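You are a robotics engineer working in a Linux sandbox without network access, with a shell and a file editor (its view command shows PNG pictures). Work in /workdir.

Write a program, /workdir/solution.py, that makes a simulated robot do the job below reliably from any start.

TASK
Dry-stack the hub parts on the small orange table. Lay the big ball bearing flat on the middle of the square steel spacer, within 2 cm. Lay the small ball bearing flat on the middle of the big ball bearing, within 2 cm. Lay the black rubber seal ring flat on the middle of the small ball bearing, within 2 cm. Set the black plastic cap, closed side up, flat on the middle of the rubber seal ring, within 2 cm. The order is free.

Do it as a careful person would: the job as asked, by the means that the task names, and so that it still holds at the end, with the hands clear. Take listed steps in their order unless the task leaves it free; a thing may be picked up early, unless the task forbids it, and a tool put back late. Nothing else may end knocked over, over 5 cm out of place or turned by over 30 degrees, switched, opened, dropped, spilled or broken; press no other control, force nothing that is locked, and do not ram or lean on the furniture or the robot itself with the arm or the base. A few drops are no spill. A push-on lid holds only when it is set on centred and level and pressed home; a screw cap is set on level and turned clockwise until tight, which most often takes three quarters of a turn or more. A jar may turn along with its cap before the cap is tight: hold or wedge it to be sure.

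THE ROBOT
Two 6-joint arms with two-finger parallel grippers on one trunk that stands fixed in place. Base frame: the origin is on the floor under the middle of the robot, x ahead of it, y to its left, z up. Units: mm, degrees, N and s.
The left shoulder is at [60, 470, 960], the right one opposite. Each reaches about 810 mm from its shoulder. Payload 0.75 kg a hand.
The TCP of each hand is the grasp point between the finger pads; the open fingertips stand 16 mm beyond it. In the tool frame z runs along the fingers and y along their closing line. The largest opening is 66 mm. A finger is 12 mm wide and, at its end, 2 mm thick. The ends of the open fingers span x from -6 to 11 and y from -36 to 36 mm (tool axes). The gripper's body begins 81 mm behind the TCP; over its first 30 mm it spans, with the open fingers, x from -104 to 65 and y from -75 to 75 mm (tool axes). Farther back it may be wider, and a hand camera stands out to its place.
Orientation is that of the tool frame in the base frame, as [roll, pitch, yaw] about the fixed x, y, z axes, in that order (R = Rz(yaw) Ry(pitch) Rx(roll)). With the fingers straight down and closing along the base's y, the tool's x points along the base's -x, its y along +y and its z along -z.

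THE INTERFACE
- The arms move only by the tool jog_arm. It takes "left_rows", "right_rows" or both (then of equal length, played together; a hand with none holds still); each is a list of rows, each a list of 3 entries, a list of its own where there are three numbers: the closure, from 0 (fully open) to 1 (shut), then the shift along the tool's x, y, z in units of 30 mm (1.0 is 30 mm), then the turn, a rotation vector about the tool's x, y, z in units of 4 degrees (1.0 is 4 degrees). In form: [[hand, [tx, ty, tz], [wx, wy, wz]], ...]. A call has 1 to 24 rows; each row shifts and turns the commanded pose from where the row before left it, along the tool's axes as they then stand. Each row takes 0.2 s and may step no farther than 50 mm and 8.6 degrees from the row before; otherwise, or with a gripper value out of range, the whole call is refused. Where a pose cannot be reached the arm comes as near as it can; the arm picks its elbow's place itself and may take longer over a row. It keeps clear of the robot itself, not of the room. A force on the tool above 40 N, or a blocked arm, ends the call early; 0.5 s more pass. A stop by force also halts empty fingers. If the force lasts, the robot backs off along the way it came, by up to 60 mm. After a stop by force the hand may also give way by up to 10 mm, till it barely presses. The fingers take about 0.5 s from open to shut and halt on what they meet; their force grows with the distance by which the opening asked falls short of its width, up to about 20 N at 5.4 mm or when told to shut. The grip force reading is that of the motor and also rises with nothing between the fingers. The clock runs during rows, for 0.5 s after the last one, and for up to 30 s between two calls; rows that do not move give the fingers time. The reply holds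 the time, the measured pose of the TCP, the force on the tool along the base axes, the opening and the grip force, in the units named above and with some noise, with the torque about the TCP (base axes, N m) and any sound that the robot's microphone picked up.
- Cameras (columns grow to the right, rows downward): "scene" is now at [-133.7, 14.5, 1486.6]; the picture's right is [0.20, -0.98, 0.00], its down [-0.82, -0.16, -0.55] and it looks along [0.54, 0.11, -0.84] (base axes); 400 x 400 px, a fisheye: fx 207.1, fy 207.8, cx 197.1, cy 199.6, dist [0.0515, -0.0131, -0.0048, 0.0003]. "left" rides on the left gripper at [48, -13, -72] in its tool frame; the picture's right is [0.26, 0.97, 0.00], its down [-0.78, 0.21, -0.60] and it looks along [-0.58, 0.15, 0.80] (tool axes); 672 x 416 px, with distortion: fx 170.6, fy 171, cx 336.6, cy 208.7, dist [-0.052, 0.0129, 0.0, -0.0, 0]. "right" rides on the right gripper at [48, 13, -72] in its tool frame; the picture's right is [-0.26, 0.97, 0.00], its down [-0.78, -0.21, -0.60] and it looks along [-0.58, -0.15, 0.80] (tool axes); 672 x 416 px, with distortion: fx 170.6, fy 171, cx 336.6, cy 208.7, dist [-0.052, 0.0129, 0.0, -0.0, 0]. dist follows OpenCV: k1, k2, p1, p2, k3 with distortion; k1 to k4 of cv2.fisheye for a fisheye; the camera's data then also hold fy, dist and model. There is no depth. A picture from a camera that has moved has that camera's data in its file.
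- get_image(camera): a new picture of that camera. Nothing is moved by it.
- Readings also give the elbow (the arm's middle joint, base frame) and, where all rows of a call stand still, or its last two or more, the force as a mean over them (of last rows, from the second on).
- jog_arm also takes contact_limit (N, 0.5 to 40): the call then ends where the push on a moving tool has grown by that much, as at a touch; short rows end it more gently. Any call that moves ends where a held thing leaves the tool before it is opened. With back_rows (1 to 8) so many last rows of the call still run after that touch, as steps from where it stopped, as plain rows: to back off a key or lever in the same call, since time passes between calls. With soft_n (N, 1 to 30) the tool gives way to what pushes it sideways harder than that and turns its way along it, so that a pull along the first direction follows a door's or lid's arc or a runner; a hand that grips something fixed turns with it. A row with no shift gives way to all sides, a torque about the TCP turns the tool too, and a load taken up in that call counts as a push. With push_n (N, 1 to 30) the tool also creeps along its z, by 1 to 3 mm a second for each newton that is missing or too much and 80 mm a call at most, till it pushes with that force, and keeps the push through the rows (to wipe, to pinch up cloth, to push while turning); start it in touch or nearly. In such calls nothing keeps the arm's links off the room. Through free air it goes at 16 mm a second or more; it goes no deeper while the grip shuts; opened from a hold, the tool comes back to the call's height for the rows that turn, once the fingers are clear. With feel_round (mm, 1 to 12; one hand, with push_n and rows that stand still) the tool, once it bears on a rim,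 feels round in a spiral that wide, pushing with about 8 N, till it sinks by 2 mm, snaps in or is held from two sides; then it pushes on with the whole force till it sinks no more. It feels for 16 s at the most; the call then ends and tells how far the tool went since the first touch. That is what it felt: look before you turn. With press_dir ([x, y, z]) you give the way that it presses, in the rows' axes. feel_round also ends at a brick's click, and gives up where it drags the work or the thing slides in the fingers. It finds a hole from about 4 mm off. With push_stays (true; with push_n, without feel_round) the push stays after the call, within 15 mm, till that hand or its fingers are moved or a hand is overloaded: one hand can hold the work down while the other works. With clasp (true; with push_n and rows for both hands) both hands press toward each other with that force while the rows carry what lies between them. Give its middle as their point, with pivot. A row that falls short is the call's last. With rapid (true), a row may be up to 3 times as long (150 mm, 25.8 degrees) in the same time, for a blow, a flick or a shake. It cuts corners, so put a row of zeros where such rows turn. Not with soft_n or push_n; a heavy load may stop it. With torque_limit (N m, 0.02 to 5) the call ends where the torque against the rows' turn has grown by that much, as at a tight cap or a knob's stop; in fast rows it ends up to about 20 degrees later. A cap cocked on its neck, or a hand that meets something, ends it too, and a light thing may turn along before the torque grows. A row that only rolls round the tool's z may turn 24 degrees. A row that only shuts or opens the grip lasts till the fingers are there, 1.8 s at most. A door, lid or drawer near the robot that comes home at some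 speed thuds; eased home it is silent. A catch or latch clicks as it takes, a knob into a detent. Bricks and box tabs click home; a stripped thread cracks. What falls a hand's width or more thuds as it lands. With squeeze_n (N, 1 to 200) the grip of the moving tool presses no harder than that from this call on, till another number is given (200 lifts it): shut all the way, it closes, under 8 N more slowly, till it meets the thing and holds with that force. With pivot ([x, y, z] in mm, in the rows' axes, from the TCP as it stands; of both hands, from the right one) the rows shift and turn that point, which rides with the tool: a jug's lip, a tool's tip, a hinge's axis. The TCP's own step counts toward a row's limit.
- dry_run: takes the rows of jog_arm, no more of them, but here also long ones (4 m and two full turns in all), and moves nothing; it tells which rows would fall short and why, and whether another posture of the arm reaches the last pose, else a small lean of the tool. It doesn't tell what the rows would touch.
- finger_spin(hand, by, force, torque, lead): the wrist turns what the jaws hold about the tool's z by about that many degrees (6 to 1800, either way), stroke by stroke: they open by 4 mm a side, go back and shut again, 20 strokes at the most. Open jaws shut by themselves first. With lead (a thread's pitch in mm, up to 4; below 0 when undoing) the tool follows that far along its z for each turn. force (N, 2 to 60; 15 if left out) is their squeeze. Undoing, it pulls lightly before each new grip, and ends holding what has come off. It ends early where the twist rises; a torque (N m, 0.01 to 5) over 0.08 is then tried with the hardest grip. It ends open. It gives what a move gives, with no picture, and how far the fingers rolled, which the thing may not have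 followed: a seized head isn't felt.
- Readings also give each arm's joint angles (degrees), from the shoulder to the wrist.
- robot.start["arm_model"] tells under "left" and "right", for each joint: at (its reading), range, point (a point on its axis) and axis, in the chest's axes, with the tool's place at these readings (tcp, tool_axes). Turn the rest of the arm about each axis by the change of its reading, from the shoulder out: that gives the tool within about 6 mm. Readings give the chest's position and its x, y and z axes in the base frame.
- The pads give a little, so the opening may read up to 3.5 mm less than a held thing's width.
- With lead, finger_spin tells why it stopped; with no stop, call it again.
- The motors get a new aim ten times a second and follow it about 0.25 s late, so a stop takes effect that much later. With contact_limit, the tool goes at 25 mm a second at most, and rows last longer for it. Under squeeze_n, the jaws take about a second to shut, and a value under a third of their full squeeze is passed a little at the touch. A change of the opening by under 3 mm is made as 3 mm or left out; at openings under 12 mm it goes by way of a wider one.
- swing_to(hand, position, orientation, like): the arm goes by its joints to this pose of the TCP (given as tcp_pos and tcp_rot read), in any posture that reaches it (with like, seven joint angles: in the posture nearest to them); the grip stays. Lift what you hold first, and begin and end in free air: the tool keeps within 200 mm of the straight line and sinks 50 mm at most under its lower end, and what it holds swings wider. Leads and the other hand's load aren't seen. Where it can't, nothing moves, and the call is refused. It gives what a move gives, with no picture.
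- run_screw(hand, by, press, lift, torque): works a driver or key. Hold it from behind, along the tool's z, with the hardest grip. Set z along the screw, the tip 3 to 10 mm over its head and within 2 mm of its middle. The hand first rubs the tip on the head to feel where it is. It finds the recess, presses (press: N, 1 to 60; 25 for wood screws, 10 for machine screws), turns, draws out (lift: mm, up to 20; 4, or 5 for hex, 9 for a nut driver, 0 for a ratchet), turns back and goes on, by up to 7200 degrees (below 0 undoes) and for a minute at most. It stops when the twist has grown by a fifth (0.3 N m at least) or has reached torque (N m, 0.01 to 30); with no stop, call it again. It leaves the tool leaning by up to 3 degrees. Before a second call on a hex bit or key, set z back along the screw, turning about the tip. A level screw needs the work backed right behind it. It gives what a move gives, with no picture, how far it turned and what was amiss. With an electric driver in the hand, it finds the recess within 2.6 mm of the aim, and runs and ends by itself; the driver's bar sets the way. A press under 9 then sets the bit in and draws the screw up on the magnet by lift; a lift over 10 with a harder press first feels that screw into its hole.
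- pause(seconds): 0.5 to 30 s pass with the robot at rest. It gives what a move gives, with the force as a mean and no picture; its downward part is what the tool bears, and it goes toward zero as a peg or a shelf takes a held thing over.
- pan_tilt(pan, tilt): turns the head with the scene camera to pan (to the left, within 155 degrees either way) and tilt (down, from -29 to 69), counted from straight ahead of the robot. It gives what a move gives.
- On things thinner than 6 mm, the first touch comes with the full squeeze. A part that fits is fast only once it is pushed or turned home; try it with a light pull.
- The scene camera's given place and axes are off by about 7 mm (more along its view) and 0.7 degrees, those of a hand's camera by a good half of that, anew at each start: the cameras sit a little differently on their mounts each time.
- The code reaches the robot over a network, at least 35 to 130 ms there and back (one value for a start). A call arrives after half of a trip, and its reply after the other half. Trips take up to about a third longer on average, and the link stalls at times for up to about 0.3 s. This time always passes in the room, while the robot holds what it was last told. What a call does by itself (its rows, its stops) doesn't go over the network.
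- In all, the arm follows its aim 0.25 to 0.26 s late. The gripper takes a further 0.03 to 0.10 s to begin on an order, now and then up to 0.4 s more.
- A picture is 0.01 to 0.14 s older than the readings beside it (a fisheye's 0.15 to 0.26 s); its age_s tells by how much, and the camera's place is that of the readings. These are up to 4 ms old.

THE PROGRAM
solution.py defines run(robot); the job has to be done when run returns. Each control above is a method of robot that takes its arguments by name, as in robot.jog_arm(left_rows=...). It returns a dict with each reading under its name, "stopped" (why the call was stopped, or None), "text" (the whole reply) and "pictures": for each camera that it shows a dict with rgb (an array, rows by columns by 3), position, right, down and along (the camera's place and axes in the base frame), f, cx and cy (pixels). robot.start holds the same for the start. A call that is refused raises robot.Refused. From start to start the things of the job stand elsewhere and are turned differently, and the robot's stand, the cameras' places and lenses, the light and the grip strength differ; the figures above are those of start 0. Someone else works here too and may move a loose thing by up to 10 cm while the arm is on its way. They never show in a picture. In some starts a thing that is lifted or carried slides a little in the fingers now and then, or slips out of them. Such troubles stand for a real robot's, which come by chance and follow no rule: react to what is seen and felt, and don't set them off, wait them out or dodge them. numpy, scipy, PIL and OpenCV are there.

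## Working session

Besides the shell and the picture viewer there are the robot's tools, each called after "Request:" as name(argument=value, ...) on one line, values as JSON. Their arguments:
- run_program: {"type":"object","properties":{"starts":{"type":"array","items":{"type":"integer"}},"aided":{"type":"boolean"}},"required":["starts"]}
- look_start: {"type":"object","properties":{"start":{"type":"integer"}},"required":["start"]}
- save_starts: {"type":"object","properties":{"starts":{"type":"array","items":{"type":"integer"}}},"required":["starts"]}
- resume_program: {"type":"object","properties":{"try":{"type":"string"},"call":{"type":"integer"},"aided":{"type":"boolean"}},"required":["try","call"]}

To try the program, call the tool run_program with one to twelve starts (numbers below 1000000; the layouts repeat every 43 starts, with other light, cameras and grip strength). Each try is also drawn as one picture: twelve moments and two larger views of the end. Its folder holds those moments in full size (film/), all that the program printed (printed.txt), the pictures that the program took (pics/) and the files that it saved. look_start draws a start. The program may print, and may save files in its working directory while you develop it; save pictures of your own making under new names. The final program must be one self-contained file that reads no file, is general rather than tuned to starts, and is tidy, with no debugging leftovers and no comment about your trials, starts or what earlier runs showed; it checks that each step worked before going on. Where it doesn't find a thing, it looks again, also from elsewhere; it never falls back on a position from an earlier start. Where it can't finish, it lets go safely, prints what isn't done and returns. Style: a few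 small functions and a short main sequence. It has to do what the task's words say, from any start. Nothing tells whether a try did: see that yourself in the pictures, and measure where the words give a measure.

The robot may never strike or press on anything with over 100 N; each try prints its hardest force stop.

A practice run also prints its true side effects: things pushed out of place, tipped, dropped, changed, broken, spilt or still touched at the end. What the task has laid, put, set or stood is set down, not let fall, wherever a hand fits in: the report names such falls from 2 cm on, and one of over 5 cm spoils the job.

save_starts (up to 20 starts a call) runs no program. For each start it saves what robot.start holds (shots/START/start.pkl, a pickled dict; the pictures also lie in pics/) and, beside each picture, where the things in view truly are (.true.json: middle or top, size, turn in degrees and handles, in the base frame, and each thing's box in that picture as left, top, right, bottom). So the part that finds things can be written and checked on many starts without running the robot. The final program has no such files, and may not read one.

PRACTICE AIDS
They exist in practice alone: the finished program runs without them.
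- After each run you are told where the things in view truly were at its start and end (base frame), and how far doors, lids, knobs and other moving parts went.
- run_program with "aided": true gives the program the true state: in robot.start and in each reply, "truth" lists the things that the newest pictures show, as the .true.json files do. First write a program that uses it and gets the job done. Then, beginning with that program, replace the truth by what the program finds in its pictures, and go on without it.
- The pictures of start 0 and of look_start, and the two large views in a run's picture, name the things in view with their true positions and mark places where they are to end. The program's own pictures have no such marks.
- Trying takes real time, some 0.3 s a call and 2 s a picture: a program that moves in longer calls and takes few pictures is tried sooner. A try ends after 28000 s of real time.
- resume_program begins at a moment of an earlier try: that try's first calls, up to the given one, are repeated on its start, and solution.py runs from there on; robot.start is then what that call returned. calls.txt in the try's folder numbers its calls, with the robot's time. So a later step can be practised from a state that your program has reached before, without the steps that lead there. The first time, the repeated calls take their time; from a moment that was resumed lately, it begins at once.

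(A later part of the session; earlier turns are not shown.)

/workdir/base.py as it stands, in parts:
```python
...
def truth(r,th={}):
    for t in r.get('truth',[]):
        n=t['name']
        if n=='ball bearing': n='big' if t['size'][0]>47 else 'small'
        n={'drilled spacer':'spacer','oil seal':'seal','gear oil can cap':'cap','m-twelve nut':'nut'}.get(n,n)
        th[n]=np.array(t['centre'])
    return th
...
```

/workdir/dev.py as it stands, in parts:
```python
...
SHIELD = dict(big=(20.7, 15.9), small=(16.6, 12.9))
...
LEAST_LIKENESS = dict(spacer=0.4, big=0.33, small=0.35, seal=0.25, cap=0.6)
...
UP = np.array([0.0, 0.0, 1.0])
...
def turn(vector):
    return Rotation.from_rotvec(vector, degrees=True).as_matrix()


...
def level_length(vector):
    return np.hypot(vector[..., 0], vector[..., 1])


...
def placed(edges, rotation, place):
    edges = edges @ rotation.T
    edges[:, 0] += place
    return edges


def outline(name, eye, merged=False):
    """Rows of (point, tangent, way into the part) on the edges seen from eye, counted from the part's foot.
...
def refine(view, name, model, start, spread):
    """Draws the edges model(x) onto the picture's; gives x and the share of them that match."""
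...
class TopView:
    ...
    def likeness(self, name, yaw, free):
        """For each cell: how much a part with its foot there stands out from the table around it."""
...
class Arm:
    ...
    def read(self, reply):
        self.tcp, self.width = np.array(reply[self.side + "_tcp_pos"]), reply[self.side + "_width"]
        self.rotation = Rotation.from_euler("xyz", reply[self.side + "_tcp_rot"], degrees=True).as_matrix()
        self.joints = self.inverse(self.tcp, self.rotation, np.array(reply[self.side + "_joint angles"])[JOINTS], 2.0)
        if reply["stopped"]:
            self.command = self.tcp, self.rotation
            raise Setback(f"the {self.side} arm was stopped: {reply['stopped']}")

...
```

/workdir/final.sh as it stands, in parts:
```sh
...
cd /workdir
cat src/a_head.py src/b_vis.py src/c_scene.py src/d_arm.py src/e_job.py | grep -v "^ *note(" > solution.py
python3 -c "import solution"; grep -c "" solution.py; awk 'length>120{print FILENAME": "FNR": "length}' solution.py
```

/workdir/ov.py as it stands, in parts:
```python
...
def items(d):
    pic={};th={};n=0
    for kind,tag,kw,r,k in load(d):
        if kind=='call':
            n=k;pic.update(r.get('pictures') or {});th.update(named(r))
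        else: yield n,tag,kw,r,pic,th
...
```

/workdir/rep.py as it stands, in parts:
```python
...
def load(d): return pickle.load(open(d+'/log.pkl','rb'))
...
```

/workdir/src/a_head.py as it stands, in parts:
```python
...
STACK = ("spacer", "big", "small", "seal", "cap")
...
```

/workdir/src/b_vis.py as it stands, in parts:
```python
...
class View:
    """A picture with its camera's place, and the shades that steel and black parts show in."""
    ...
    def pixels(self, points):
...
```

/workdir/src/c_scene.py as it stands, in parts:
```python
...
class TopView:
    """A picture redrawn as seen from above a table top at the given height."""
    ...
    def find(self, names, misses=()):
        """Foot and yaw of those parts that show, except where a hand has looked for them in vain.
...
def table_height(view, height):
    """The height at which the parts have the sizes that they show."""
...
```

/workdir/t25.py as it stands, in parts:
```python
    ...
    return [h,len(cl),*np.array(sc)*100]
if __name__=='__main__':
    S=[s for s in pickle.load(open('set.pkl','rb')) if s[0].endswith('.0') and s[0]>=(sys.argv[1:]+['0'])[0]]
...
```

```bash
cd /workdir; python3 rep.py 017_start158 -t | cut -c1-190 | head -32
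```

```text
===== runs/017_start158
9 map h1008 b1 spa[ 338  -28 1008] cap[ 572  -22 1008] sma[ 332 -122 1008] big[ 368  144 1008] sea[ 482  134 1008] cl [[643, -76, 1019, 12]]
9 14s choose l name=big cost=2.80 goal=[ 338.   -28.  1024.2]
12 19s measure l name=big guess=[ 368.   144.  1008.2] foot=[382.3 134.4 987. ] tilt=[-2.   4.1  0. ] match=0.99
12 19s plan l cost=2.80 heading=-46.64 tilt=28 offset=[ 25.   -4.4 -19.4] skew=[ 4.4 -1.4  0. ]
16 24s measure l name=big guess=[393.  139.6 988.8] foot=[395.3 140.1 988.1] tilt=[-0.4 -0.4  0. ] match=0.95
20 30s grip l width=50.40
      truth big [394.0, 137.0, 1022.0] tilt 3
      truth big [359.0, -35.0, 1062.0] tilt 5
23 34s measure l name=spacer guess=[365.  -31.6 988.1] foot=[366.8 -29.5 988.3] tilt=[-0.3 -0.8  0. ] match=0.91
      truth big [361.0, -34.0, 1059.0] tilt 5
25 36s measure l name=spacer guess=[366.8 -29.5 988.3] foot=[366.8 -29.6 988. ] tilt=[-0.6 -0.6  0. ] match=0.87
      truth big [364.0, -39.0, 1011.0] tilt 1
      truth big [366.0, -42.0, 1009.0] tilt 1
27 39s set l err=[ 2.  -1.   2.2] width=49.70
30 42s measure l name=big guess=[ 366.8  -29.6 1004. ] foot=[ 367.7  -31.9 1005.3] tilt=[-0.1 -0.3  0. ] match=0.90
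30 42s placed l name=big off=[ 2.2 -0.6  1.3]
35 map h1008 b2 spa[ 338  -28 1008] cap[ 572  -22 1008] sma[ 332 -122 1008] sea[ 482  132 1008] big[ 339  -30 1024] cl [[645, -76, 1019, 17]]
35 48s choose r name=small cost=2.80 goal=[ 338.6  -30.1 1040.2]
38 51s measure r name=small guess=[ 332.  -122.  1008.2] foot=[ 369.6 -142.4  987.3] tilt=[-3.  -3.2  0. ] match=0.99
38 51s plan r cost=2.80 heading=51.98 tilt=28 offset=[ 29.2 -12.6 -23.4] skew=[ 4.3 -0.4  0. ]
42 56s measure r name=small guess=[ 361.2 -134.6  984.8] foot=[ 359.  -134.2  984.5] tilt=[-0.6  0.   0. ] match=0.90
46 61s grip r width=39.80
      truth small [355.0, -134.0, 1024.0] tilt 4
      truth small [360.0, -45.0, 1065.0] tilt 4
49 65s measure r name=big guess=[ 365.6  -41.9 1000.5] foot=[ 367.2  -43.9 1002.2] tilt=[-0.2  0.1  0. ] match=0.75
      truth small [362.0, -48.0, 1067.0] tilt 4
51 66s measure r name=big guess=[ 367.4  -43.7 1002.3] foot=[ 367.5  -43.9 1001.5] tilt=[-0.3 -0.3  0. ] match=0.75
      truth small [365.0, -42.0, 1029.0] tilt 0
      truth small [365.0, -42.0, 1026.0] tilt 1
53 69s set r err=[-0.6  0.5  0.3] width=39.80
56 72s measure r name=small guess=[ 367.2  -43.6 1017.5] foot=[ 366.8  -43.5 1017.4] tilt=[0. 0. 0.] match=0.86
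```

```bash
cd /workdir; sed -n 1,60p runs/016_start158/calls.txt | cut -c1-150; ls runs/016_start158/pics | grep png | head -30 | tr '\n' ' '
```

```text
1 1.1 s jog_arm
2 2.9 s jog_arm
3 4.6 s swing_to
4 5.5 s jog_arm
5 7.3 s jog_arm
6 11.3 s jog_arm
7 13.0 s swing_to
8 14.2 s pan_tilt
9 14.3 s get_image
10 22.3 s swing_to
11 23.1 s jog_arm
12 23.1 s get_image
13 25.1 s jog_arm
14 26.1 s jog_arm
15 27.4 s jog_arm
16 27.5 s get_image
17 28.5 s jog_arm
18 30.3 s jog_arm
19 32.5 s swing_to
20 33.6 s pan_tilt
21 33.6 s get_image
22 36.9 s swing_to
23 37.6 s jog_arm
24 37.7 s get_image
25 39.4 s jog_arm
26 40.3 s jog_arm
27 41.7 s jog_arm
28 41.7 s get_image
29 43.0 s jog_arm
30 43.0 s get_image
31 44.8 s jog_arm
32 46.0 s jog_arm
33 47.1 s jog_arm
34 48.3 s jog_arm
35 49.9 s jog_arm
36 52.8 s jog_arm
37 52.9 s get_image
38 54.6 s jog_arm
39 54.6 s get_image
40 56.6 s jog_arm
41 57.7 s jog_arm
42 58.9 s jog_arm
43 60.6 s jog_arm
44 60.7 s get_image
45 61.7 s jog_arm
46 63.4 s jog_arm
47 65.2 s swing_to
48 66.5 s pan_tilt
49 66.5 s get_image
50 69.7 s swing_to
51 70.5 s jog_arm
52 70.5 s get_image
53 71.6 s jog_arm
54 73.4 s jog_arm
55 75.2 s swing_to
56 76.3 s pan_tilt
57 76.4 s get_image
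58 80.8 s pan_tilt
59 80.8 s get_image
60 85.1 s pan_tilt
000_left.png 000_right.png 000_scene.png 011_scene.png 015_right.png 020_right.png 026_scene.png 029_left.png 034_left.png 036_left.png 045_left.png 047_left.png 053_left.png 059_scene.png 062_right.png 068_scene.png 070_scene.png 072_scene.png 074_scene.png 076_scene.png 078_scene.png 080_scene.png 082_scene.png 084_scene.png 086_scene.png 088_scene.png 090_scene.png 092_scene.png 
```

```bash
cd /workdir; cat runs/016_start158/pics/011_scene.json | head -c 600; echo; cat > t31.py <<'E'
import sys,json
N=[]
def note(tag,**kw): N.append(kw)
exec(open('src/a_head.py').read()+open('src/b_vis.py').read()+open('src/c_scene.py').read())
np.set_printoptions(precision=0,suppress=True,linewidth=200)
def loadpic(f):
    p=json.load(open(f+'.json'));p['rgb']=cv2.imread(f+'.png')[...,::-1].copy();return p
if __name__=='__main__':
    p=loadpic(sys.argv[1]);v=View(p)
    for h in (960.,None):
        h=h or table_height(v,960.);N.clear();T=TopView(v,h);f=T.find(STACK);print('h',h,{k:x[0] for k,x in f.items()})
        for x in N: print('   ',x['order'],x['name'],round(x['score'],2),x['foot'])
    rgb=cv2.remap(p['rgb'],v.pixels(T.places).astype('float32'),None,1)
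    e=cv2.Canny((T.inset>0).astype('uint8')*255,50,100)>0;r2=rgb.copy();r2[e]=(0,255,0)
    g=lambda a:cv2.cvtColor((a*255).astype('uint8'),cv2.COLOR_GRAY2RGB)
    f=lambda a:cv2.resize(np.ascontiguousarray(np.rot90(a)[:,::-1][70:330,70:330]),(520,520))
    cv2.imwrite('v.png',np.hstack([f(r2),f(g(T.grey))])[...,::-1])
E
python3 t31.py runs/016_start158/pics/011_scene
```

```text
{"position": [-115.7, 0.0, 1511.1], "right": [0.0006, -1.0, 0.0], "down": [-0.6423, -0.0004, -0.7665], "along": [0.7665, 0.0004, -0.6423], "f": 207.1, "cx": 197.1, "cy": 199.6, "fy": 207.8, "dist": [0.0515, -0.0131, -0.0048, 0.0003], "model": "fisheye", "age_s": 0.163}
h 960.0 {'spacer': array([388., -30., 960.]), 'cap': array([640., -24., 960.]), 'big': array([ 376., -134.,  960.]), 'small': array([724., -82., 960.]), 'seal': array([538., 146., 960.])}
    ('spacer',) spacer 0.74 [388. -30. 960.]
    ('cap',) cap 0.85 [640. -24. 960.]
    ('big', 'small') big 0.71 [ 376. -134.  960.]
    ('big', 'small') small 0.56 [724. -82. 960.]
    ('small', 'big') small 0.67 [ 380. -134.  960.]
    ('small', 'big') big 0.58 [416. 156. 960.]
    ('seal',) seal 0.55 [538. 146. 960.]
h 961.5684599108531 {'spacer': array([386., -30., 962.]), 'cap': array([638., -24., 962.]), 'big': array([ 374., -134.,  962.]), 'small': array([722., -82., 962.]), 'seal': array([538., 146., 962.])}
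    ('spacer',) spacer 0.74 [386. -30. 962.]
    ('cap',) cap 0.85 [638. -24. 962.]
    ('big', 'small') big 0.71 [ 374. -134.  962.]
    ('big', 'small') small 0.57 [722. -82. 962.]
    ('small', 'big') small 0.68 [ 378. -132.  962.]
    ('small', 'big') big 0.58 [414. 156. 962.]
    ('seal',) seal 0.55 [538. 146. 962.]
```

View /workdir/v.png

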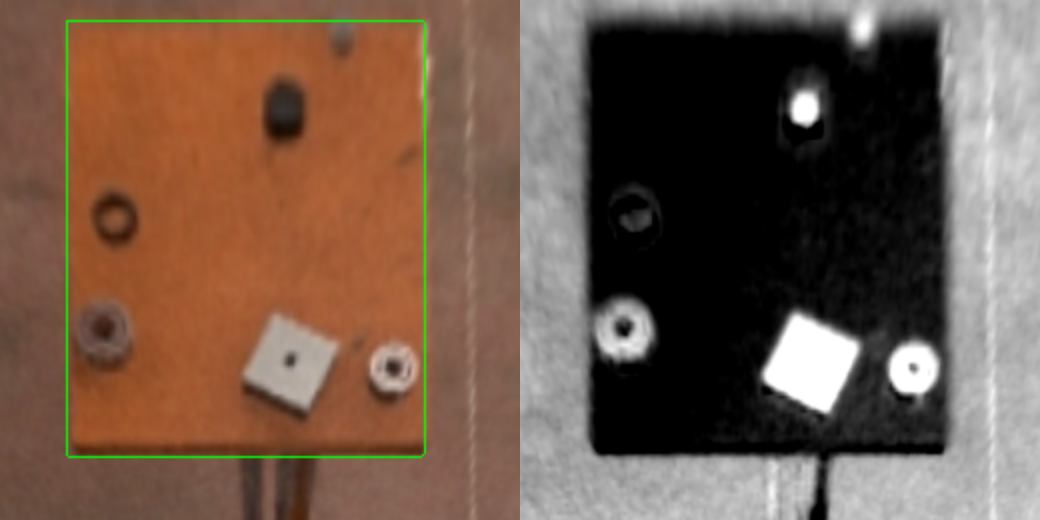

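```bash
cd /workdir; cat > mkset2.py <<'E'
# first survey picture of every try (no truth needed: the layout gives it)
import glob,pickle,json,cv2,os,lay
from t31 import loadpic
S=[];seen=set()
for d in sorted(glob.glob('runs/*')):
    if d<'runs/007': continue
    s=int(d.split('start')[1]);f=[x for x in sorted(glob.glob(d+'/pics/*_scene.png')) if '000_' not in x]
    if f and (s not in seen or s==158):
        seen.add(s);S.append((d[5:].replace('start',''),loadpic(f[0][:-4]),lay.truth(s)))
pickle.dump(S,open('set2.pkl','wb'));print(len(S))
E
python3 mkset2.py; cat > t32.py <<'E'
from t31 import *
import pickle,collections
from multiprocessing import Pool
cv2.setNumThreads(1)
def size(view,name,foot,yaw,n):
    ray = (foot - view.eye) / (foot - view.eye)[2]
    edges = outline(name, (view.eye - foot) @ turn(UP * yaw))[:n if name in SHIELD else None]
    x, m = refine(view, name, lambda x: placed(edges, turn(UP * yaw), foot + [*x[:2], 0] + ray * x[2]),start=[0, 0, 0], spread=[10, 10, 200])
    return m,x[2]
def job(s):
    n,p,th=s;v=View(p);T=TopView(v,985.);out=[]
    f=T.find(['spacer']);sh=f['spacer'][0][:2]-th['spacer']['centre'][:2]
    out.append(('spacer','spacer',*size(v,'spacer',*f['spacer'],36),n))
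    for name in STACK[1:]:
        L=T.likeness(name,0,T.free)
        for o in ('big','small','seal','cap','nut'):
            if o not in th: continue
            sc=L*(level_length(T.places[...,:2]-(th[o]['centre'][:2]+sh))<22);i=np.unravel_index(sc.argmax(),sc.shape)
            if sc.max()>LEAST_LIKENESS[name]*.8: out.append((name,o,*size(v,name,T.places[i].copy(),0,36),n,sc.max()))
    return out
if __name__=='__main__':
    R=collections.defaultdict(list)
    for o in sum(Pool(2).map(job,pickle.load(open('set2.pkl','rb'))),[]): R[o[:2]].append(o[2:])
    pickle.dump(dict(R),open('t32.pkl','wb'))
    for k,v in sorted(R.items()): a=np.array([x[:2] for x in v]);print(k,len(v),'match',np.percentile(a[:,0]*100,[0,5,50,95,100]),'dz',np.percentile(a[:,1],[0,5,50,95,100]))
E
time OMP_NUM_THREADS=1 python3 t32.py
```

```text
Traceback (most recent call last):
  File "/workdir/mkset2.py", line 9, in <module>
    seen.add(s);S.append((d[5:].replace('start',''),loadpic(f[0][:-4]),lay.truth(s)))
                                                                       ~~~~~~~~~^^^
  File "/workdir/lay.py", line 5, in truth
    for t in json.load(open(f'shots/{i}/pics/000_{c}.true.json'))['things']:
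                       ~~~~^^^^^^^^^^^^^^^^^^^^^^^^^^^^^^^^^^^^^
FileNotFoundError: [Errno 2] No such file or directory: 'shots/50/pics/000_scene.true.json'
Traceback (most recent call last):
  File "/workdir/t32.py", line 23, in <module>
    for o in sum(Pool(2).map(job,pickle.load(open('set2.pkl','rb'))),[]): R[o[:2]].append(o[2:])
                                             ~~~~^^^^^^^^^^^^^^^^^
FileNotFoundError: [Errno 2] No such file or directory: 'set2.pkl'

real	0m0.293s
user	0m0.256s
sys	0m0.031s
```

```bash
cd /workdir; sed -i 's/lay.truth(s)/lay.truth(s%43)/' mkset2.py; python3 mkset2.py; time OMP_NUM_THREADS=1 python3 t32.py
```

```text
76
('big', 'big') 76 match [ 74.  85.  98.  99. 100.] dz [14. 23. 34. 49. 56.]
('big', 'cap') 67 match [11. 26. 68. 90. 97.] dz [-303. -284. -149.   34.  130.]
('big', 'nut') 13 match [10. 13. 31. 38. 40.] dz [-80. -68.   0.  84.  93.]
('big', 'small') 76 match [ 46.  69.  98.  99. 100.] dz [-97. -91. -72. -36. -18.]
('cap', 'cap') 76 match [ 98.  99.  99. 100. 100.] dz [-56. -50. -28.  -8.   9.]
('cap', 'seal') 56 match [85. 88. 92. 96. 97.] dz [-70. -55. -40. -27. -23.]
('seal', 'big') 35 match [51. 53. 58. 69. 75.] dz [ -1.  19. 102. 129. 135.]
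('seal', 'seal') 73 match [92. 93. 96. 98. 99.] dz [-9. -5.  9. 29. 30.]
('seal', 'small') 43 match [56. 61. 68. 78. 82.] dz [-62. -41. -11.  20.  53.]
('small', 'big') 76 match [ 75.  85.  98.  99. 100.] dz [109. 114. 125. 138. 142.]
('small', 'cap') 74 match [40. 51. 83. 96. 98.] dz [-211. -171. -110.    7.   27.]
('small', 'nut') 17 match [12. 16. 41. 72. 84.] dz [-167. -146.  -30.   32.   36.]
('small', 'small') 76 match [ 47.  73.  98.  99. 100.] dz [18. 22. 36. 62. 66.]
('spacer', 'spacer') 76 match [48. 57. 66. 74. 78.] dz [-64.  -8.  17.  35.  42.]
real	0m43.978s
user	1m21.914s
sys	0m1.154s
```

```bash
cd /workdir; cat > t33.py <<'E'
import pickle,numpy as np
np.set_printoptions(precision=2,suppress=True,linewidth=200)
R=pickle.load(open('t32.pkl','rb'))
for k in (('big','big'),('small','small')): print(k,sorted((round(float(x[0]),2),round(x[1]),x[2],round(float(x[3]),2)) for x in R[k])[:4])
print(sorted((round(x[1]),round(float(x[0]),2),round(float(x[3]),2)) for x in R['big','small'])[-8:])
print(sorted((round(float(x[3]),2),round(float(x[0]),2),round(x[1]),x[2]) for x in R['small','nut'])[-8:])
for h in (960,985,1015):
  P={k:{x[2]:x[3]*x[0]*np.exp(-(((x[1]+985-h)/(1511-h)-0.07)/0.14)**2) for x in v} for k,v in R.items() if k[0] in('big','small')}
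  print(h,{k[0][0]+'/'+k[1]:np.percentile(list(v.values()),[0,5,50] if k[0]==k[1] else [50,95,100]) for k,v in P.items() if k[1]!='cap'})
  print('  worst ratio',[max((P[a,o].get(n,0)/t).round(2) for n,t in P[a,a].items()) for a,o in(('big','small'),('big','nut'),('small','nut'),('small','big'))])
E
python3 t33.py
```

```text
('big', 'big') [(0.74, 50, '012_96', 0.5), (0.79, 41, '008_11', 0.72), (0.81, 38, '015_139', 0.77), (0.85, 34, '012_98', 0.6)]
('small', 'small') [(0.47, 29, '012_86', 0.61), (0.54, 66, '013_99', 0.59), (0.68, 60, '009_56', 0.59), (0.72, 63, '008_13', 0.59)]
[(-43, 0.91, 0.52), (-41, 0.76, 0.64), (-38, 0.67, 0.57), (-36, 0.71, 0.57), (-36, 0.99, 0.75), (-22, 0.51, 0.55), (-21, 0.74, 0.55), (-18, 0.68, 0.46)]
[(0.4, 0.17, 30, '015_147'), (0.4, 0.45, -30, '009_50'), (0.41, 0.44, -105, '008_3'), (0.42, 0.19, 2, '008_21'), (0.44, 0.47, -57, '012_89'), (0.44, 0.52, -103, '013_93'), (0.46, 0.36, -29, '017_158'), (0.59, 0.33, 7, '016_158')]
960 {'b/big': array([0.3 , 0.42, 0.56]), 'b/small': array([0.15, 0.28, 0.5 ]), 's/big': array([0.06, 0.1 , 0.12]), 's/small': array([0.2 , 0.28, 0.56]), 'b/nut': array([0.06, 0.13, 0.14]), 's/nut': array([0.06, 0.14, 0.2 ])}
  worst ratio [np.float64(1.09), np.float64(0.28), np.float64(0.3), np.float64(0.47)]
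985 {'b/big': array([0.36, 0.47, 0.6 ]), 'b/small': array([0.06, 0.15, 0.28]), 's/big': array([0.11, 0.18, 0.21]), 's/small': array([0.27, 0.37, 0.59]), 'b/nut': array([0.06, 0.1 , 0.1 ]), 's/nut': array([0.06, 0.1 , 0.17])}
  worst ratio [np.float64(0.49), np.float64(0.18), np.float64(0.23), np.float64(0.63)]
1015 {'b/big': array([0.3 , 0.38, 0.49]), 'b/small': array([0.01, 0.05, 0.09]), 's/big': array([0.23, 0.33, 0.36]), 's/small': array([0.22, 0.37, 0.49]), 'b/nut': array([0.04, 0.07, 0.09]), 's/nut': array([0.02, 0.07, 0.1 ])}
  worst ratio [np.float64(0.17), np.float64(0.13), np.float64(0.16), np.float64(1.21)]
```

```bash
cd /workdir && ls && cat final.sh build.sh && cat src/c_scene.py
```

```text
a1.py
a2.py
base.py
build.sh
buildf.sh
dev.py
dump.py
e1.py
e2.py
e3.py
final.sh
fr.npy
full.py
kin.py
lay.py
mkset.py
mkset2.py
mont.py
old
ov.py
pics
plot.py
rep.py
res.py
runs
set.pkl
set2.pkl
shots
solution.py
src
start0
surv.py
t1.py
t10.py
t11.py
t12.py
t13.py
t14.py
t15.py
t16.py
t17.py
t18.py
t19.py
t2.py
t20.py
t21.py
t22.py
t23.py
t24.py
t25.py
t26.py
t27.pkl
t27.py
t28.py
t29.py
t3.py
t30.py
t31.py
t32.pkl
t32.py
t33.py
t4.py
t5.py
t6.py
t7.py
t8.py
t9.py
tips.pkl
tv.py
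v.png
v2.png
vis.py
zoom.py
#!/bin/bash
cd /workdir
cat src/a_head.py src/b_vis.py src/c_scene.py src/d_arm.py src/e_job.py | grep -v "^ *note(" > solution.py
python3 -c "import solution"; grep -c "" solution.py; awk 'length>120{print FILENAME": "FNR": "length}' solution.py
#!/bin/bash
# usage: build.sh survey_file devpics
cd /workdir
cat src/a_head.py src/b_vis.py src/$1 src/d_arm.py src/e_job.py src/z_dev.py > solution.py
echo "DEVPICS = $2" >> solution.py
cp solution.py dev.py
python3 -c "import dev"
# ---------------------------------------------------------------- the map of the table

def disc(diameter):
    return cv2.getStructuringElement(cv2.MORPH_ELLIPSE, (int(diameter / CELL) | 1,) * 2)


def main_rectangle(mask):
    """The filled rectangle around the body of the largest patch."""
    mask = cv2.morphologyEx(mask.astype(np.uint8), cv2.MORPH_OPEN, disc(30))
    patches = cv2.findContours(mask, cv2.RETR_EXTERNAL, cv2.CHAIN_APPROX_SIMPLE)[0]
    if patches:
        mask = cv2.fillPoly(0 * mask, [max(patches, key=cv2.contourArea)], 1)
        mask = cv2.morphologyEx(cv2.morphologyEx(mask, cv2.MORPH_CLOSE, disc(90)), cv2.MORPH_OPEN, disc(110))
    if mask.any():
        cv2.fillConvexPoly(mask, cv2.boxPoints(cv2.minAreaRect(cv2.findNonZero(mask))).round().astype(np.int32), 1)
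    return mask


def table_inset(rgb):
    """How far each cell lies inside the table: of all orange rectangles, the one with the sharpest border."""
    def sharpness(mask):
        return orange[mask > cv2.erode(mask, disc(24))].mean() - orange[cv2.dilate(mask, disc(24)) > mask].mean()

    red, green, blue = cv2.split(cv2.GaussianBlur(rgb, (0, 0), 2) + 1)
    orange = (red - blue) / (red + blue) * (green > 0.36 * red) * (green < 0.7 * red) * (red > 20)
    masks = [main_rectangle(orange > share * np.percentile(orange, 95)) for share in np.arange(0.5, 0.9, 0.07)]
    masks = [mask for mask in masks if 0 < mask.mean() < 0.6]
    if not masks:
        raise Setback("the table is not in sight")
    return cv2.distanceTransform(max(masks, key=sharpness), cv2.DIST_L2, 5) * CELL - 4


class TopView:
    """A picture redrawn as seen from above a table top at the given height."""

    def __init__(self, view, height, inset=None):
        side = span(400, CELL)
        self.eye, self.places = view.eye, grid(side + 500, side, [height]).reshape(len(side), len(side), 3)
        pixels = view.pixels(self.places).astype(np.float32)
        rgb = cv2.remap(view.data["rgb"].astype(np.float32), pixels, None, cv2.INTER_LINEAR)
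        self.inset = table_inset(rgb) if inset is None else inset
        self.free = (self.inset > 4) & (view.sample("seen", pixels) > 0.9)
        self.middle = self.places[self.inset > 4].mean(0)
        red, _, blue = cv2.split(rgb + 3)
        plain = np.median((blue / red)[self.free])
        self.black = np.clip((0.8 - red / np.median(red[self.free])) / 0.4, 0, 1)
        self.grey = np.clip((blue / red - plain) / (0.75 - plain), 0, 1)

    def radii(self, cells, name, foot, yaw):
        """How far from a part's axis the sight lines to cells pass, at five levels from its foot to its top."""
        shares = (foot[2] + np.linspace(0, HEIGHT[name], 5) - self.eye[2]) / (self.middle[2] - self.eye[2])
        levels = np.array([self.eye + (cells - self.eye) * share - foot for share in shares]) @ turn(UP * yaw)
        return abs(levels[..., :2]).max(-1) if name == "spacer" else level_length(levels)

    def behind(self, name, foot, yaw=0, margin=4):
        return self.radii(self.places, name, foot, yaw).min(0) < RADIUS[name] + margin

    def likeness(self, name, yaw, free):
        """For each cell: how much a part with its foot there stands out from the table around it."""
        def mean(stencil, least):
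            stencil, weight = stencil.astype(np.float32) / max(stencil.sum(), 1), free.astype(np.float32)
            shade = self.black if name in BLACK else self.grey
            return cv2.filter2D(shade * weight, -1, stencil) / np.maximum(cv2.filter2D(weight, -1, stencil), least)

        side, r = span(80, CELL), RADIUS[name]
        radii = self.radii(self.middle + grid(side, side, [0]).reshape(len(side), len(side), 3), name, self.middle, yaw)
        body, bore = radii.min(0), radii.max(0) < BORE[name]
        if name in BLACK:
            score = mean((body < r) & ~bore, 0.6) - 0.7 * mean(bore, 0.3)
        else:
            score = mean((radii[-1] < r) & (radii[-1] > BORE[name]), 0.4)
        return (score - mean((body > r + 1) & (body < r + 9), 0.3)) * (self.inset > 8)

    def find(self, names, misses=()):
        """Foot and yaw of those parts that show, except where a hand has looked for them in vain.
        Each part takes up its cells; the bearings are tried in both orders."""
        found = {}
        for group in (["spacer"], ["cap"], ["big", "small"], ["seal"]):
            tries = []
            for order in itertools.permutations([name for name in group if name in names]):
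                free, fits, total = self.free.copy(), {}, 0
                for name in order:
                    yaws = np.arange(0, 90, 7.5) if name == "spacer" else [0]
                    scores = np.array([self.likeness(name, yaw, free) for yaw in yaws])
                    for foot in (foot for missed, foot in misses if missed == name):
                        scores *= level_length(self.places - foot) > 20
                    i, row, column = np.unravel_index(scores.argmax(), scores.shape)
                    note('score', name=name, order=order, score=float(scores.max()), foot=self.places[row, column])
                    if scores.max() > LEAST_LIKENESS[name]:
                        fits[name], total = (self.places[row, column].copy(), yaws[i]), total + scores.max()
                        free &= ~self.behind(name, *fits[name])
                tries.append((total, fits, free))
            _, fits, self.free = max(tries, key=lambda entry: entry[0])
            found.update(fits)
        return found

    def clutter(self):
        """Upright cylinders over whatever else lies on the table."""
        shade = cv2.morphologyEx(np.maximum(self.grey, 0.6 * self.black) * self.free, cv2.MORPH_TOPHAT, disc(50))
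        other = cv2.morphologyEx((shade > 0.3).astype(np.uint8), cv2.MORPH_OPEN, disc(12))
        patches = cv2.findContours(other, cv2.RETR_LIST, cv2.CHAIN_APPROX_NONE)[0]
        circles = [cv2.minEnclosingCircle(patch) for patch in patches]
        lean_back = (self.middle - self.eye) / (self.middle - self.eye)[2] * CLUTTER_HEIGHT
        return [[*(self.places[round(row), round(column)] + lean_back), r * CELL] for (column, row), r in circles]


def table_height(view, height):
    """The height at which the parts have the sizes that they show."""
    heights = []
    for name, (foot, yaw) in TopView(view, height).find(STACK).items():
        ray = (foot - view.eye) / (foot - view.eye)[2]
        edges = outline(name, (view.eye - foot) @ turn(UP * yaw))[:36 if name in SHIELD else None]
        x, _ = refine(view, name, lambda x: placed(edges, turn(UP * yaw), foot + [*x[:2], 0] + ray * x[2]),
                      start=[0, 0, 0], spread=[10, 10, 200])
        heights.append(height + x[2])
    if len(heights) < 3:
        raise Setback("too few of the parts are in sight")
    return np.median(heights)


class Scene:
    """Where the parts' feet are in the head camera's frame, and how many of the parts are stacked."""

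    def __init__(self, robot, arms):
        self.robot, self.arms, self.vantages = robot, arms, itertools.cycle([(0, 40), (8, 46), (-8, 46)])
        self.feet, self.yaw, self.built, self.height, self.top = {}, 0, 1, None, None
        self.clutter, self.failures, self.misses, self.carrier = [], [], [], arms[0]

    def seat(self, name):
        """Where this part's foot belongs."""
        base = STACK[STACK.index(name) - 1]
        return (self.feet[base] if base in STACK[:self.built] else self.seat(base)) + UP * HEIGHT[base]

    def lies_on_table(self, name):
        return name not in self.feet or self.feet[name][2] < self.height + 4

    def forget(self, name):
        self.feet.pop(name, None)
        self.built = max(1, min(self.built, STACK.index(name)))

    def enter(self, found):
        """Notes where parts were found. A stack goes with its spacer where that has clearly been moved."""
        for name, (foot, yaw) in found.items():
            if name != "spacer":
                self.feet[name] = foot
            elif self.built == 1 or level_length(foot - self.feet[name]) > 16:
                self.feet[name], self.yaw = foot, yaw
                for stacked in STACK[1:self.built]:
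                    self.feet[stacked] = self.seat(stacked)

    def strike(self, top, names, margin):
        """Leaves these parts out of the view, a lost one where it would lie on the stack."""
        for name in names if "spacer" in self.feet else set(names) & set(self.feet):
            top.free &= ~top.behind(name, self.feet[name] if name in self.feet else self.seat(name), self.yaw, margin)

    def look_by_head(self):
        """Enters all that shows. A part that does not show keeps its place."""
        pan, tilt = next(self.vantages)
        self.robot.pan_tilt(pan=pan, tilt=tilt)
        view = View(self.robot.get_image(camera="scene")["pictures"]["scene"])
        self.height = self.height or table_height(view, self.arms[0].shoulder[2])
        self.top = TopView(view, self.height)
        self.enter(self.top.find(["spacer"]))
        loose = [name for name in STACK[self.built:] if self.lies_on_table(name)]
        self.strike(self.top, set(STACK[:self.built + 1]) - (set(loose) & set(self.feet)), 6)
        self.enter(self.top.find(loose, self.misses))
        self.clutter = self.top.clutter()

    def look_by_hand(self, arm):
        """Enters what the head has not found."""
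        top = TopView(arm.overlook(self.feet.get("spacer", self.top.middle)), self.height, self.top.inset)
        self.strike(top, [*self.feet, STACK[self.built]], 15)
        self.enter(top.find([name for name in STACK if name not in self.feet], self.misses))

    def survey(self):
        """Looks till the spacer and the next part are known: with the head turned two ways, then with each hand."""
        for look in [self.look_by_head] * 2 + [functools.partial(self.look_by_hand, arm) for arm in self.arms]:
            look()
            note('map', feet=dict(self.feet), yaw=self.yaw, height=self.height, clutter=self.clutter, built=self.built)
            if "spacer" in self.feet and STACK[self.built] in self.feet:
                return
        if "spacer" not in self.feet:
            raise Setback("the spacer is not in sight")

    def obstacles(self, moved, feet=None):
        """Upright cylinders (x, y, top, radius) around all but the moved part, with a margin on the stack."""
        rows, corners = list(self.clutter), grid([-23, 23], [-23, 23], [HEIGHT["spacer"]]) @ turn(UP * self.yaw).T
        for name, foot in (feet or self.feet).items():
            margin = 3 * (foot[2] > self.height + 4)
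            if name != moved:
                rows.append([*(foot + UP * (HEIGHT[name] + margin)), RADIUS[name] + margin])
            if name == "spacer":
                rows += [[*(foot + corner), 14] for corner in corners]
        return np.reshape(rows, (-1, 4))

    def free_spots(self, name):
        spots = self.top.places[::18, ::18][self.top.inset[::18, ::18] > RADIUS[name] + 25]
        return [spot for spot in spots if clearance(spot[None], self.obstacles(None)) > RADIUS[name] + 25]
```

```bash
cd /workdir && cat src/a_head.py src/b_vis.py
```

```text
"""Dry-stacks the big bearing, the small bearing, the seal ring and the cap on the spacer.

The head camera maps the table. Each part is then measured by a hand camera against that hand's own
fingertips, taken by its sides and set down on the part below. Units are mm and degrees.
"""
import collections
import functools
import itertools

import cv2
import numpy as np
from scipy.spatial.transform import Rotation

STACK = ("spacer", "big", "small", "seal", "cap")
TITLE = dict(spacer="spacer", big="big bearing", small="small bearing", seal="seal ring", cap="cap")
RADIUS = dict(spacer=33.0, big=26.0, small=21.0, seal=20.75, cap=19.4)
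HEIGHT = dict(spacer=16.0, big=16.0, small=16.0, seal=7.0, cap=16.0)
BORE = dict(spacer=4.2, big=11.8, small=9.3, seal=14.5, cap=0.0)
SHIELD = dict(big=(20.7, 15.9), small=(16.6, 12.9))
SQUEEZE = dict(big=200, small=200, seal=4, cap=8)
TIP_HEIGHT = dict(big=5.0, small=5.0, seal=0.5, cap=5.0)
LEAST_LIKENESS = dict(spacer=0.4, big=0.33, small=0.35, seal=0.25, cap=0.6)
BLACK = ("seal", "cap")
CLUTTER_HEIGHT = 11.0
ATTEMPTS = 16
MOST_TILT = 54
RELAY_COST = 4.0

UP = np.array([0.0, 0.0, 1.0])
TIP = np.array([8.4, 0.0, 16.0])
JOINTS = [0, 1, 3, 4, 5, 6]
SHOULDER, ELBOW, STRETCHED = 1, 2, 50.0
CELL = 2.0
OPENING, WRIST_TO_TCP, ARM_SPAN = 66.0, 200.0, 601.0


class Setback(Exception):
    """A step did not work out and has to be begun anew."""


def turn(vector):
    return Rotation.from_rotvec(vector, degrees=True).as_matrix()


def angles(rotation):
    return Rotation.from_matrix(rotation).as_rotvec(degrees=True)


def lean(heading, tilt):
    """Tool axes with the jaws level and the fingers tilted from straight down toward heading."""
    return turn(UP * heading) @ turn([0, 180 - tilt, 0])


def bearing(vector):
    return np.degrees(np.arctan2(vector[1], vector[0]))


def level_length(vector):
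    return np.hypot(vector[..., 0], vector[..., 1])


def span(half, step):
    return np.arange(-(half // step), half // step + 1) * step


def grid(*axes):
    return np.stack(np.meshgrid(*axes), -1).reshape(-1, len(axes))


def clearance(points, obstacles):
    """The least gap between the points and upright cylinders, given as rows of x, y, top and radius."""
    apart = points[:, None] - obstacles[:, :3]
    return np.maximum(level_length(apart) - obstacles[:, 3], apart[..., 2]).min(initial=np.inf)


# ---------------------------------------------------------------- pictures

class View:
    """A picture with its camera's place, and the shades that steel and black parts show in."""

    def __init__(self, picture, eye=None, axes=None):
        self.data = picture
        self.eye = np.array(picture["position"] if eye is None else eye, float)
        self.axes = np.array([picture[key] for key in ("right", "down", "along")] if axes is None else axes, float)
        red, _, blue = cv2.split(cv2.GaussianBlur(picture["rgb"].astype(np.float32), (0, 0), 0.7))
        self.shades = dict(steel=blue - 0.5 * red, black=0.4 * blue - red, level=red + 15, seen=np.ones_like(red))

    def pixels(self, points):
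        p = (points - self.eye) @ self.axes.T
        xy = p[..., :2] / np.maximum(p[..., 2:], 1.0)
        r = np.linalg.norm(xy, axis=-1, keepdims=True) + 1e-9
        k = self.data["dist"]
        if self.data["model"] == "fisheye":
            xy = xy / r * np.arctan(r) * np.polyval([*k[::-1], 1], np.arctan(r) ** 2)
        else:
            xy = xy * np.polyval([k[4], k[1], k[0], 1], r * r)
        return xy * [self.data["f"], self.data["fy"]] + [self.data["cx"], self.data["cy"]]

    def sample(self, shade, pixels):
        rows = pixels.reshape(-1, pixels.shape[-2], 2).astype(np.float32)
        parts = [cv2.remap(self.shades[shade], rows[i:i + 30000], None, cv2.INTER_LINEAR)
                 for i in range(0, len(rows), 30000)]
        return np.concatenate(parts).reshape(pixels.shape[:-1])

    def contrast(self, shade, inner, outer):
        level = np.maximum(np.maximum(self.sample("level", inner), self.sample("level", outer)), 15)
        seen = self.sample("seen", inner) * self.sample("seen", outer)
        return seen * np.tanh((self.sample(shade, inner) - self.sample(shade, outer)) / (0.2 * level))

    def hide(self, points):
        """Leaves out what lies behind the body with these corners."""
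        cv2.fillConvexPoly(self.shades["seen"], cv2.convexHull(self.pixels(points).round().astype(np.int32)), 0)


def circle(radius, z, inward, count=36):
    a = np.linspace(0, 2 * np.pi, count, endpoint=False)
    radial = np.c_[np.cos(a), np.sin(a), 0 * a]
    return np.stack([radial * radius + z * UP, np.cross(UP, radial), -inward * radial], 1)


def line(a, b, inside, count):
    a, b = np.array(a, float), np.array(b, float)
    return np.array([[a + t * (b - a), (b - a) / np.linalg.norm(b - a), inside] for t in np.linspace(0.1, 0.9, count)])


def placed(edges, rotation, place):
    edges = edges @ rotation.T
    edges[:, 0] += place
    return edges


def outline(name, eye, merged=False):
    """Rows of (point, tangent, way into the part) on the edges seen from eye, counted from the part's foot.
    A merged black part runs into what is dark below it: the cap into the seal, the seal into the bearing's bore."""
    r, h = RADIUS[name], HEIGHT[name]
    if name == "spacer":
        sides = [line([r, -r, z], [r, r, z], [-1, 0, 0], 16) @ turn(UP * 90 * i).T for z in (h, 0) for i in range(4)]
        seen = sides[:4] + [side for side in sides[4:] if side[0, 2] @ eye < -r - 15]
        return np.concatenate([*seen, circle(BORE[name], h, -1, 16)])
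    if name in SHIELD:
        return np.concatenate([circle(ring, h, (-1) ** i) for i, ring in enumerate((r, *SHIELD[name], BORE[name]))])
    top = circle(r, h, 1, 60)
    foot = circle(RADIUS["seal"], -HEIGHT["seal"], 1, 60) if name == "cap" and merged else circle(r, 0, 1, 60)
    near = top[:, 2] @ eye < -r
    edges = [top[~near], foot[near]]
    for i in np.flatnonzero(near != np.roll(near, 1)):
        edges.append(line(foot[i, 0], top[i, 0], top[i, 2], int(h / 3)))
    for z in (0, h) if BORE[name] and not merged else ():
        rim = circle(BORE[name], z, -1)
        other = eye + (rim[:, 0] - eye) * (h - z - eye[2]) / (z - eye[2])
        edges.append(rim[level_length(other) < BORE[name]])
    return np.concatenate(edges)


def finger_outline():
    edges = []
    for s in (-1, 1):
        a, b = TIP + [0, 33.4 * s, 0], TIP + [-10.4, 33.4 * s, 0]
        edges += [line(a, b, [0, s, 0], 8), line(a, a + [2.4, 7.5 * s, -14], [-1, 0, 0], 12),
                  line(b, b + [-5, 1.35 * s, -14], [1, 0, 0], 12)]
    return np.concatenate(edges)


def shade_of(name):
    return "steel" if name in ("spacer", *SHIELD) else "black"


def normals(view, edges):
    at = view.pixels(edges[:, 0])
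    along = view.pixels(edges[:, 0] + 0.1 * edges[:, 1]) - at
    across = along[:, ::-1] * [1, -1] / (np.linalg.norm(along, axis=1, keepdims=True) + 1e-9)
    inward = ((view.pixels(edges[:, 0] + 0.1 * edges[:, 2]) - at) * across).sum(1)
    return at, across * np.sign(inward)[:, None]


def refine(view, name, model, start, spread):
    """Draws the edges model(x) onto the picture's; gives x and the share of them that match."""
    x, free, shade = np.array(start, float), np.eye(len(start)), shade_of(name)
    for reach in (4, 4, 3, 3, 2, 2, 1.5, 1.5):
        at, across = normals(view, model(x))
        steps = span(reach, 0.125)
        probe = at[:, None] + steps[:, None] * across[:, None]
        inner, outer = probe + 0.7 * across[:, None], probe - 0.7 * across[:, None]
        best = (view.sample(shade, inner) - view.sample(shade, outer)).argmax(1)
        gap = steps[best]
        weight = np.clip(2 * view.contrast(shade, inner, outer)[np.arange(len(best)), best], 0, 1) * (abs(gap) < reach)
        slope = np.array([((view.pixels(model(x + 0.01 * e)[:, 0]) - at) * across).sum(1) * 100 for e in free]).T
        step, prior = 0 * x, 1 / np.square(spread)
        for _ in range(5):
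            pull = slope.T * weight / (1 + ((gap - slope @ step) / (0.25 * reach)) ** 2) ** 2
            step = np.linalg.solve(pull @ slope + free * prior, pull @ gap + (start - x) * prior)
        x += step
    return x, np.sum(weight / (1 + (gap / 0.8) ** 4)) / max(view.sample("seen", at).sum(), 0.5 * len(at))


def fit_part(view, name, guess, reach, depth, slant, merged):
    """How well the part matches near guess, and its foot and tilt there."""
    yaws, fits = np.arange(0, 90, 6) if name == "spacer" else [0], []
    probe = 1.8 * view.data["f"] / np.linalg.norm(view.eye - guess)
    for rise in span(depth, np.clip(0.07 * (view.eye - guess)[2], 2.5, 6)):
        feet, scores = guess + grid(span(reach, 2.5), span(reach, 2.5), [rise]), []
        for yaw in yaws:
            edges = outline(name, (view.eye - guess) @ turn(UP * yaw), merged)[::2] @ turn(UP * yaw).T
            at = view.pixels(feet[:, None] + edges[:, 0])
            across = probe * normals(view, placed(edges, np.eye(3), guess))[1]
            scores.append(view.contrast(shade_of(name), at + across, at - across).mean(1))
        i, j = np.unravel_index(np.argmax(scores), np.shape(scores))
        edges = outline(name, (view.eye - feet[j]) @ turn(UP * yaws[i]), merged)
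        x, match = refine(view, name, lambda x: placed(edges, turn([*x[3:5], 0]) @ turn(UP * x[5]), x[:3]),
                          [*feet[j], 0, 0, yaws[i]], [20, 20, 6, slant, slant, 20 if name == "spacer" else 0.01])
        fits.append((match, x[:3], np.array([*x[3:5], 0])))
    return max(fits, key=lambda fit: fit[0] - np.linalg.norm(fit[1] - guess) / 500)


def fit_mount(view):
    """Where the open fingertips show that the camera sits; view is in the tool's axes."""
    edges = finger_outline()
    shifts = grid(span(14, 1.5), span(14, 1.5), span(18, 3)) @ view.axes
    moved, across = view.pixels(shifts[:, None] + edges[:, 0]), normals(view, edges)[1]
    start = shifts[view.contrast("black", moved + 2 * across, moved - 2 * across).mean(1).argmax()]
    shift, match = refine(view, "finger", lambda x: placed(edges, np.eye(3), x), start, [20] * 3)
    return view.eye - shift, match
```

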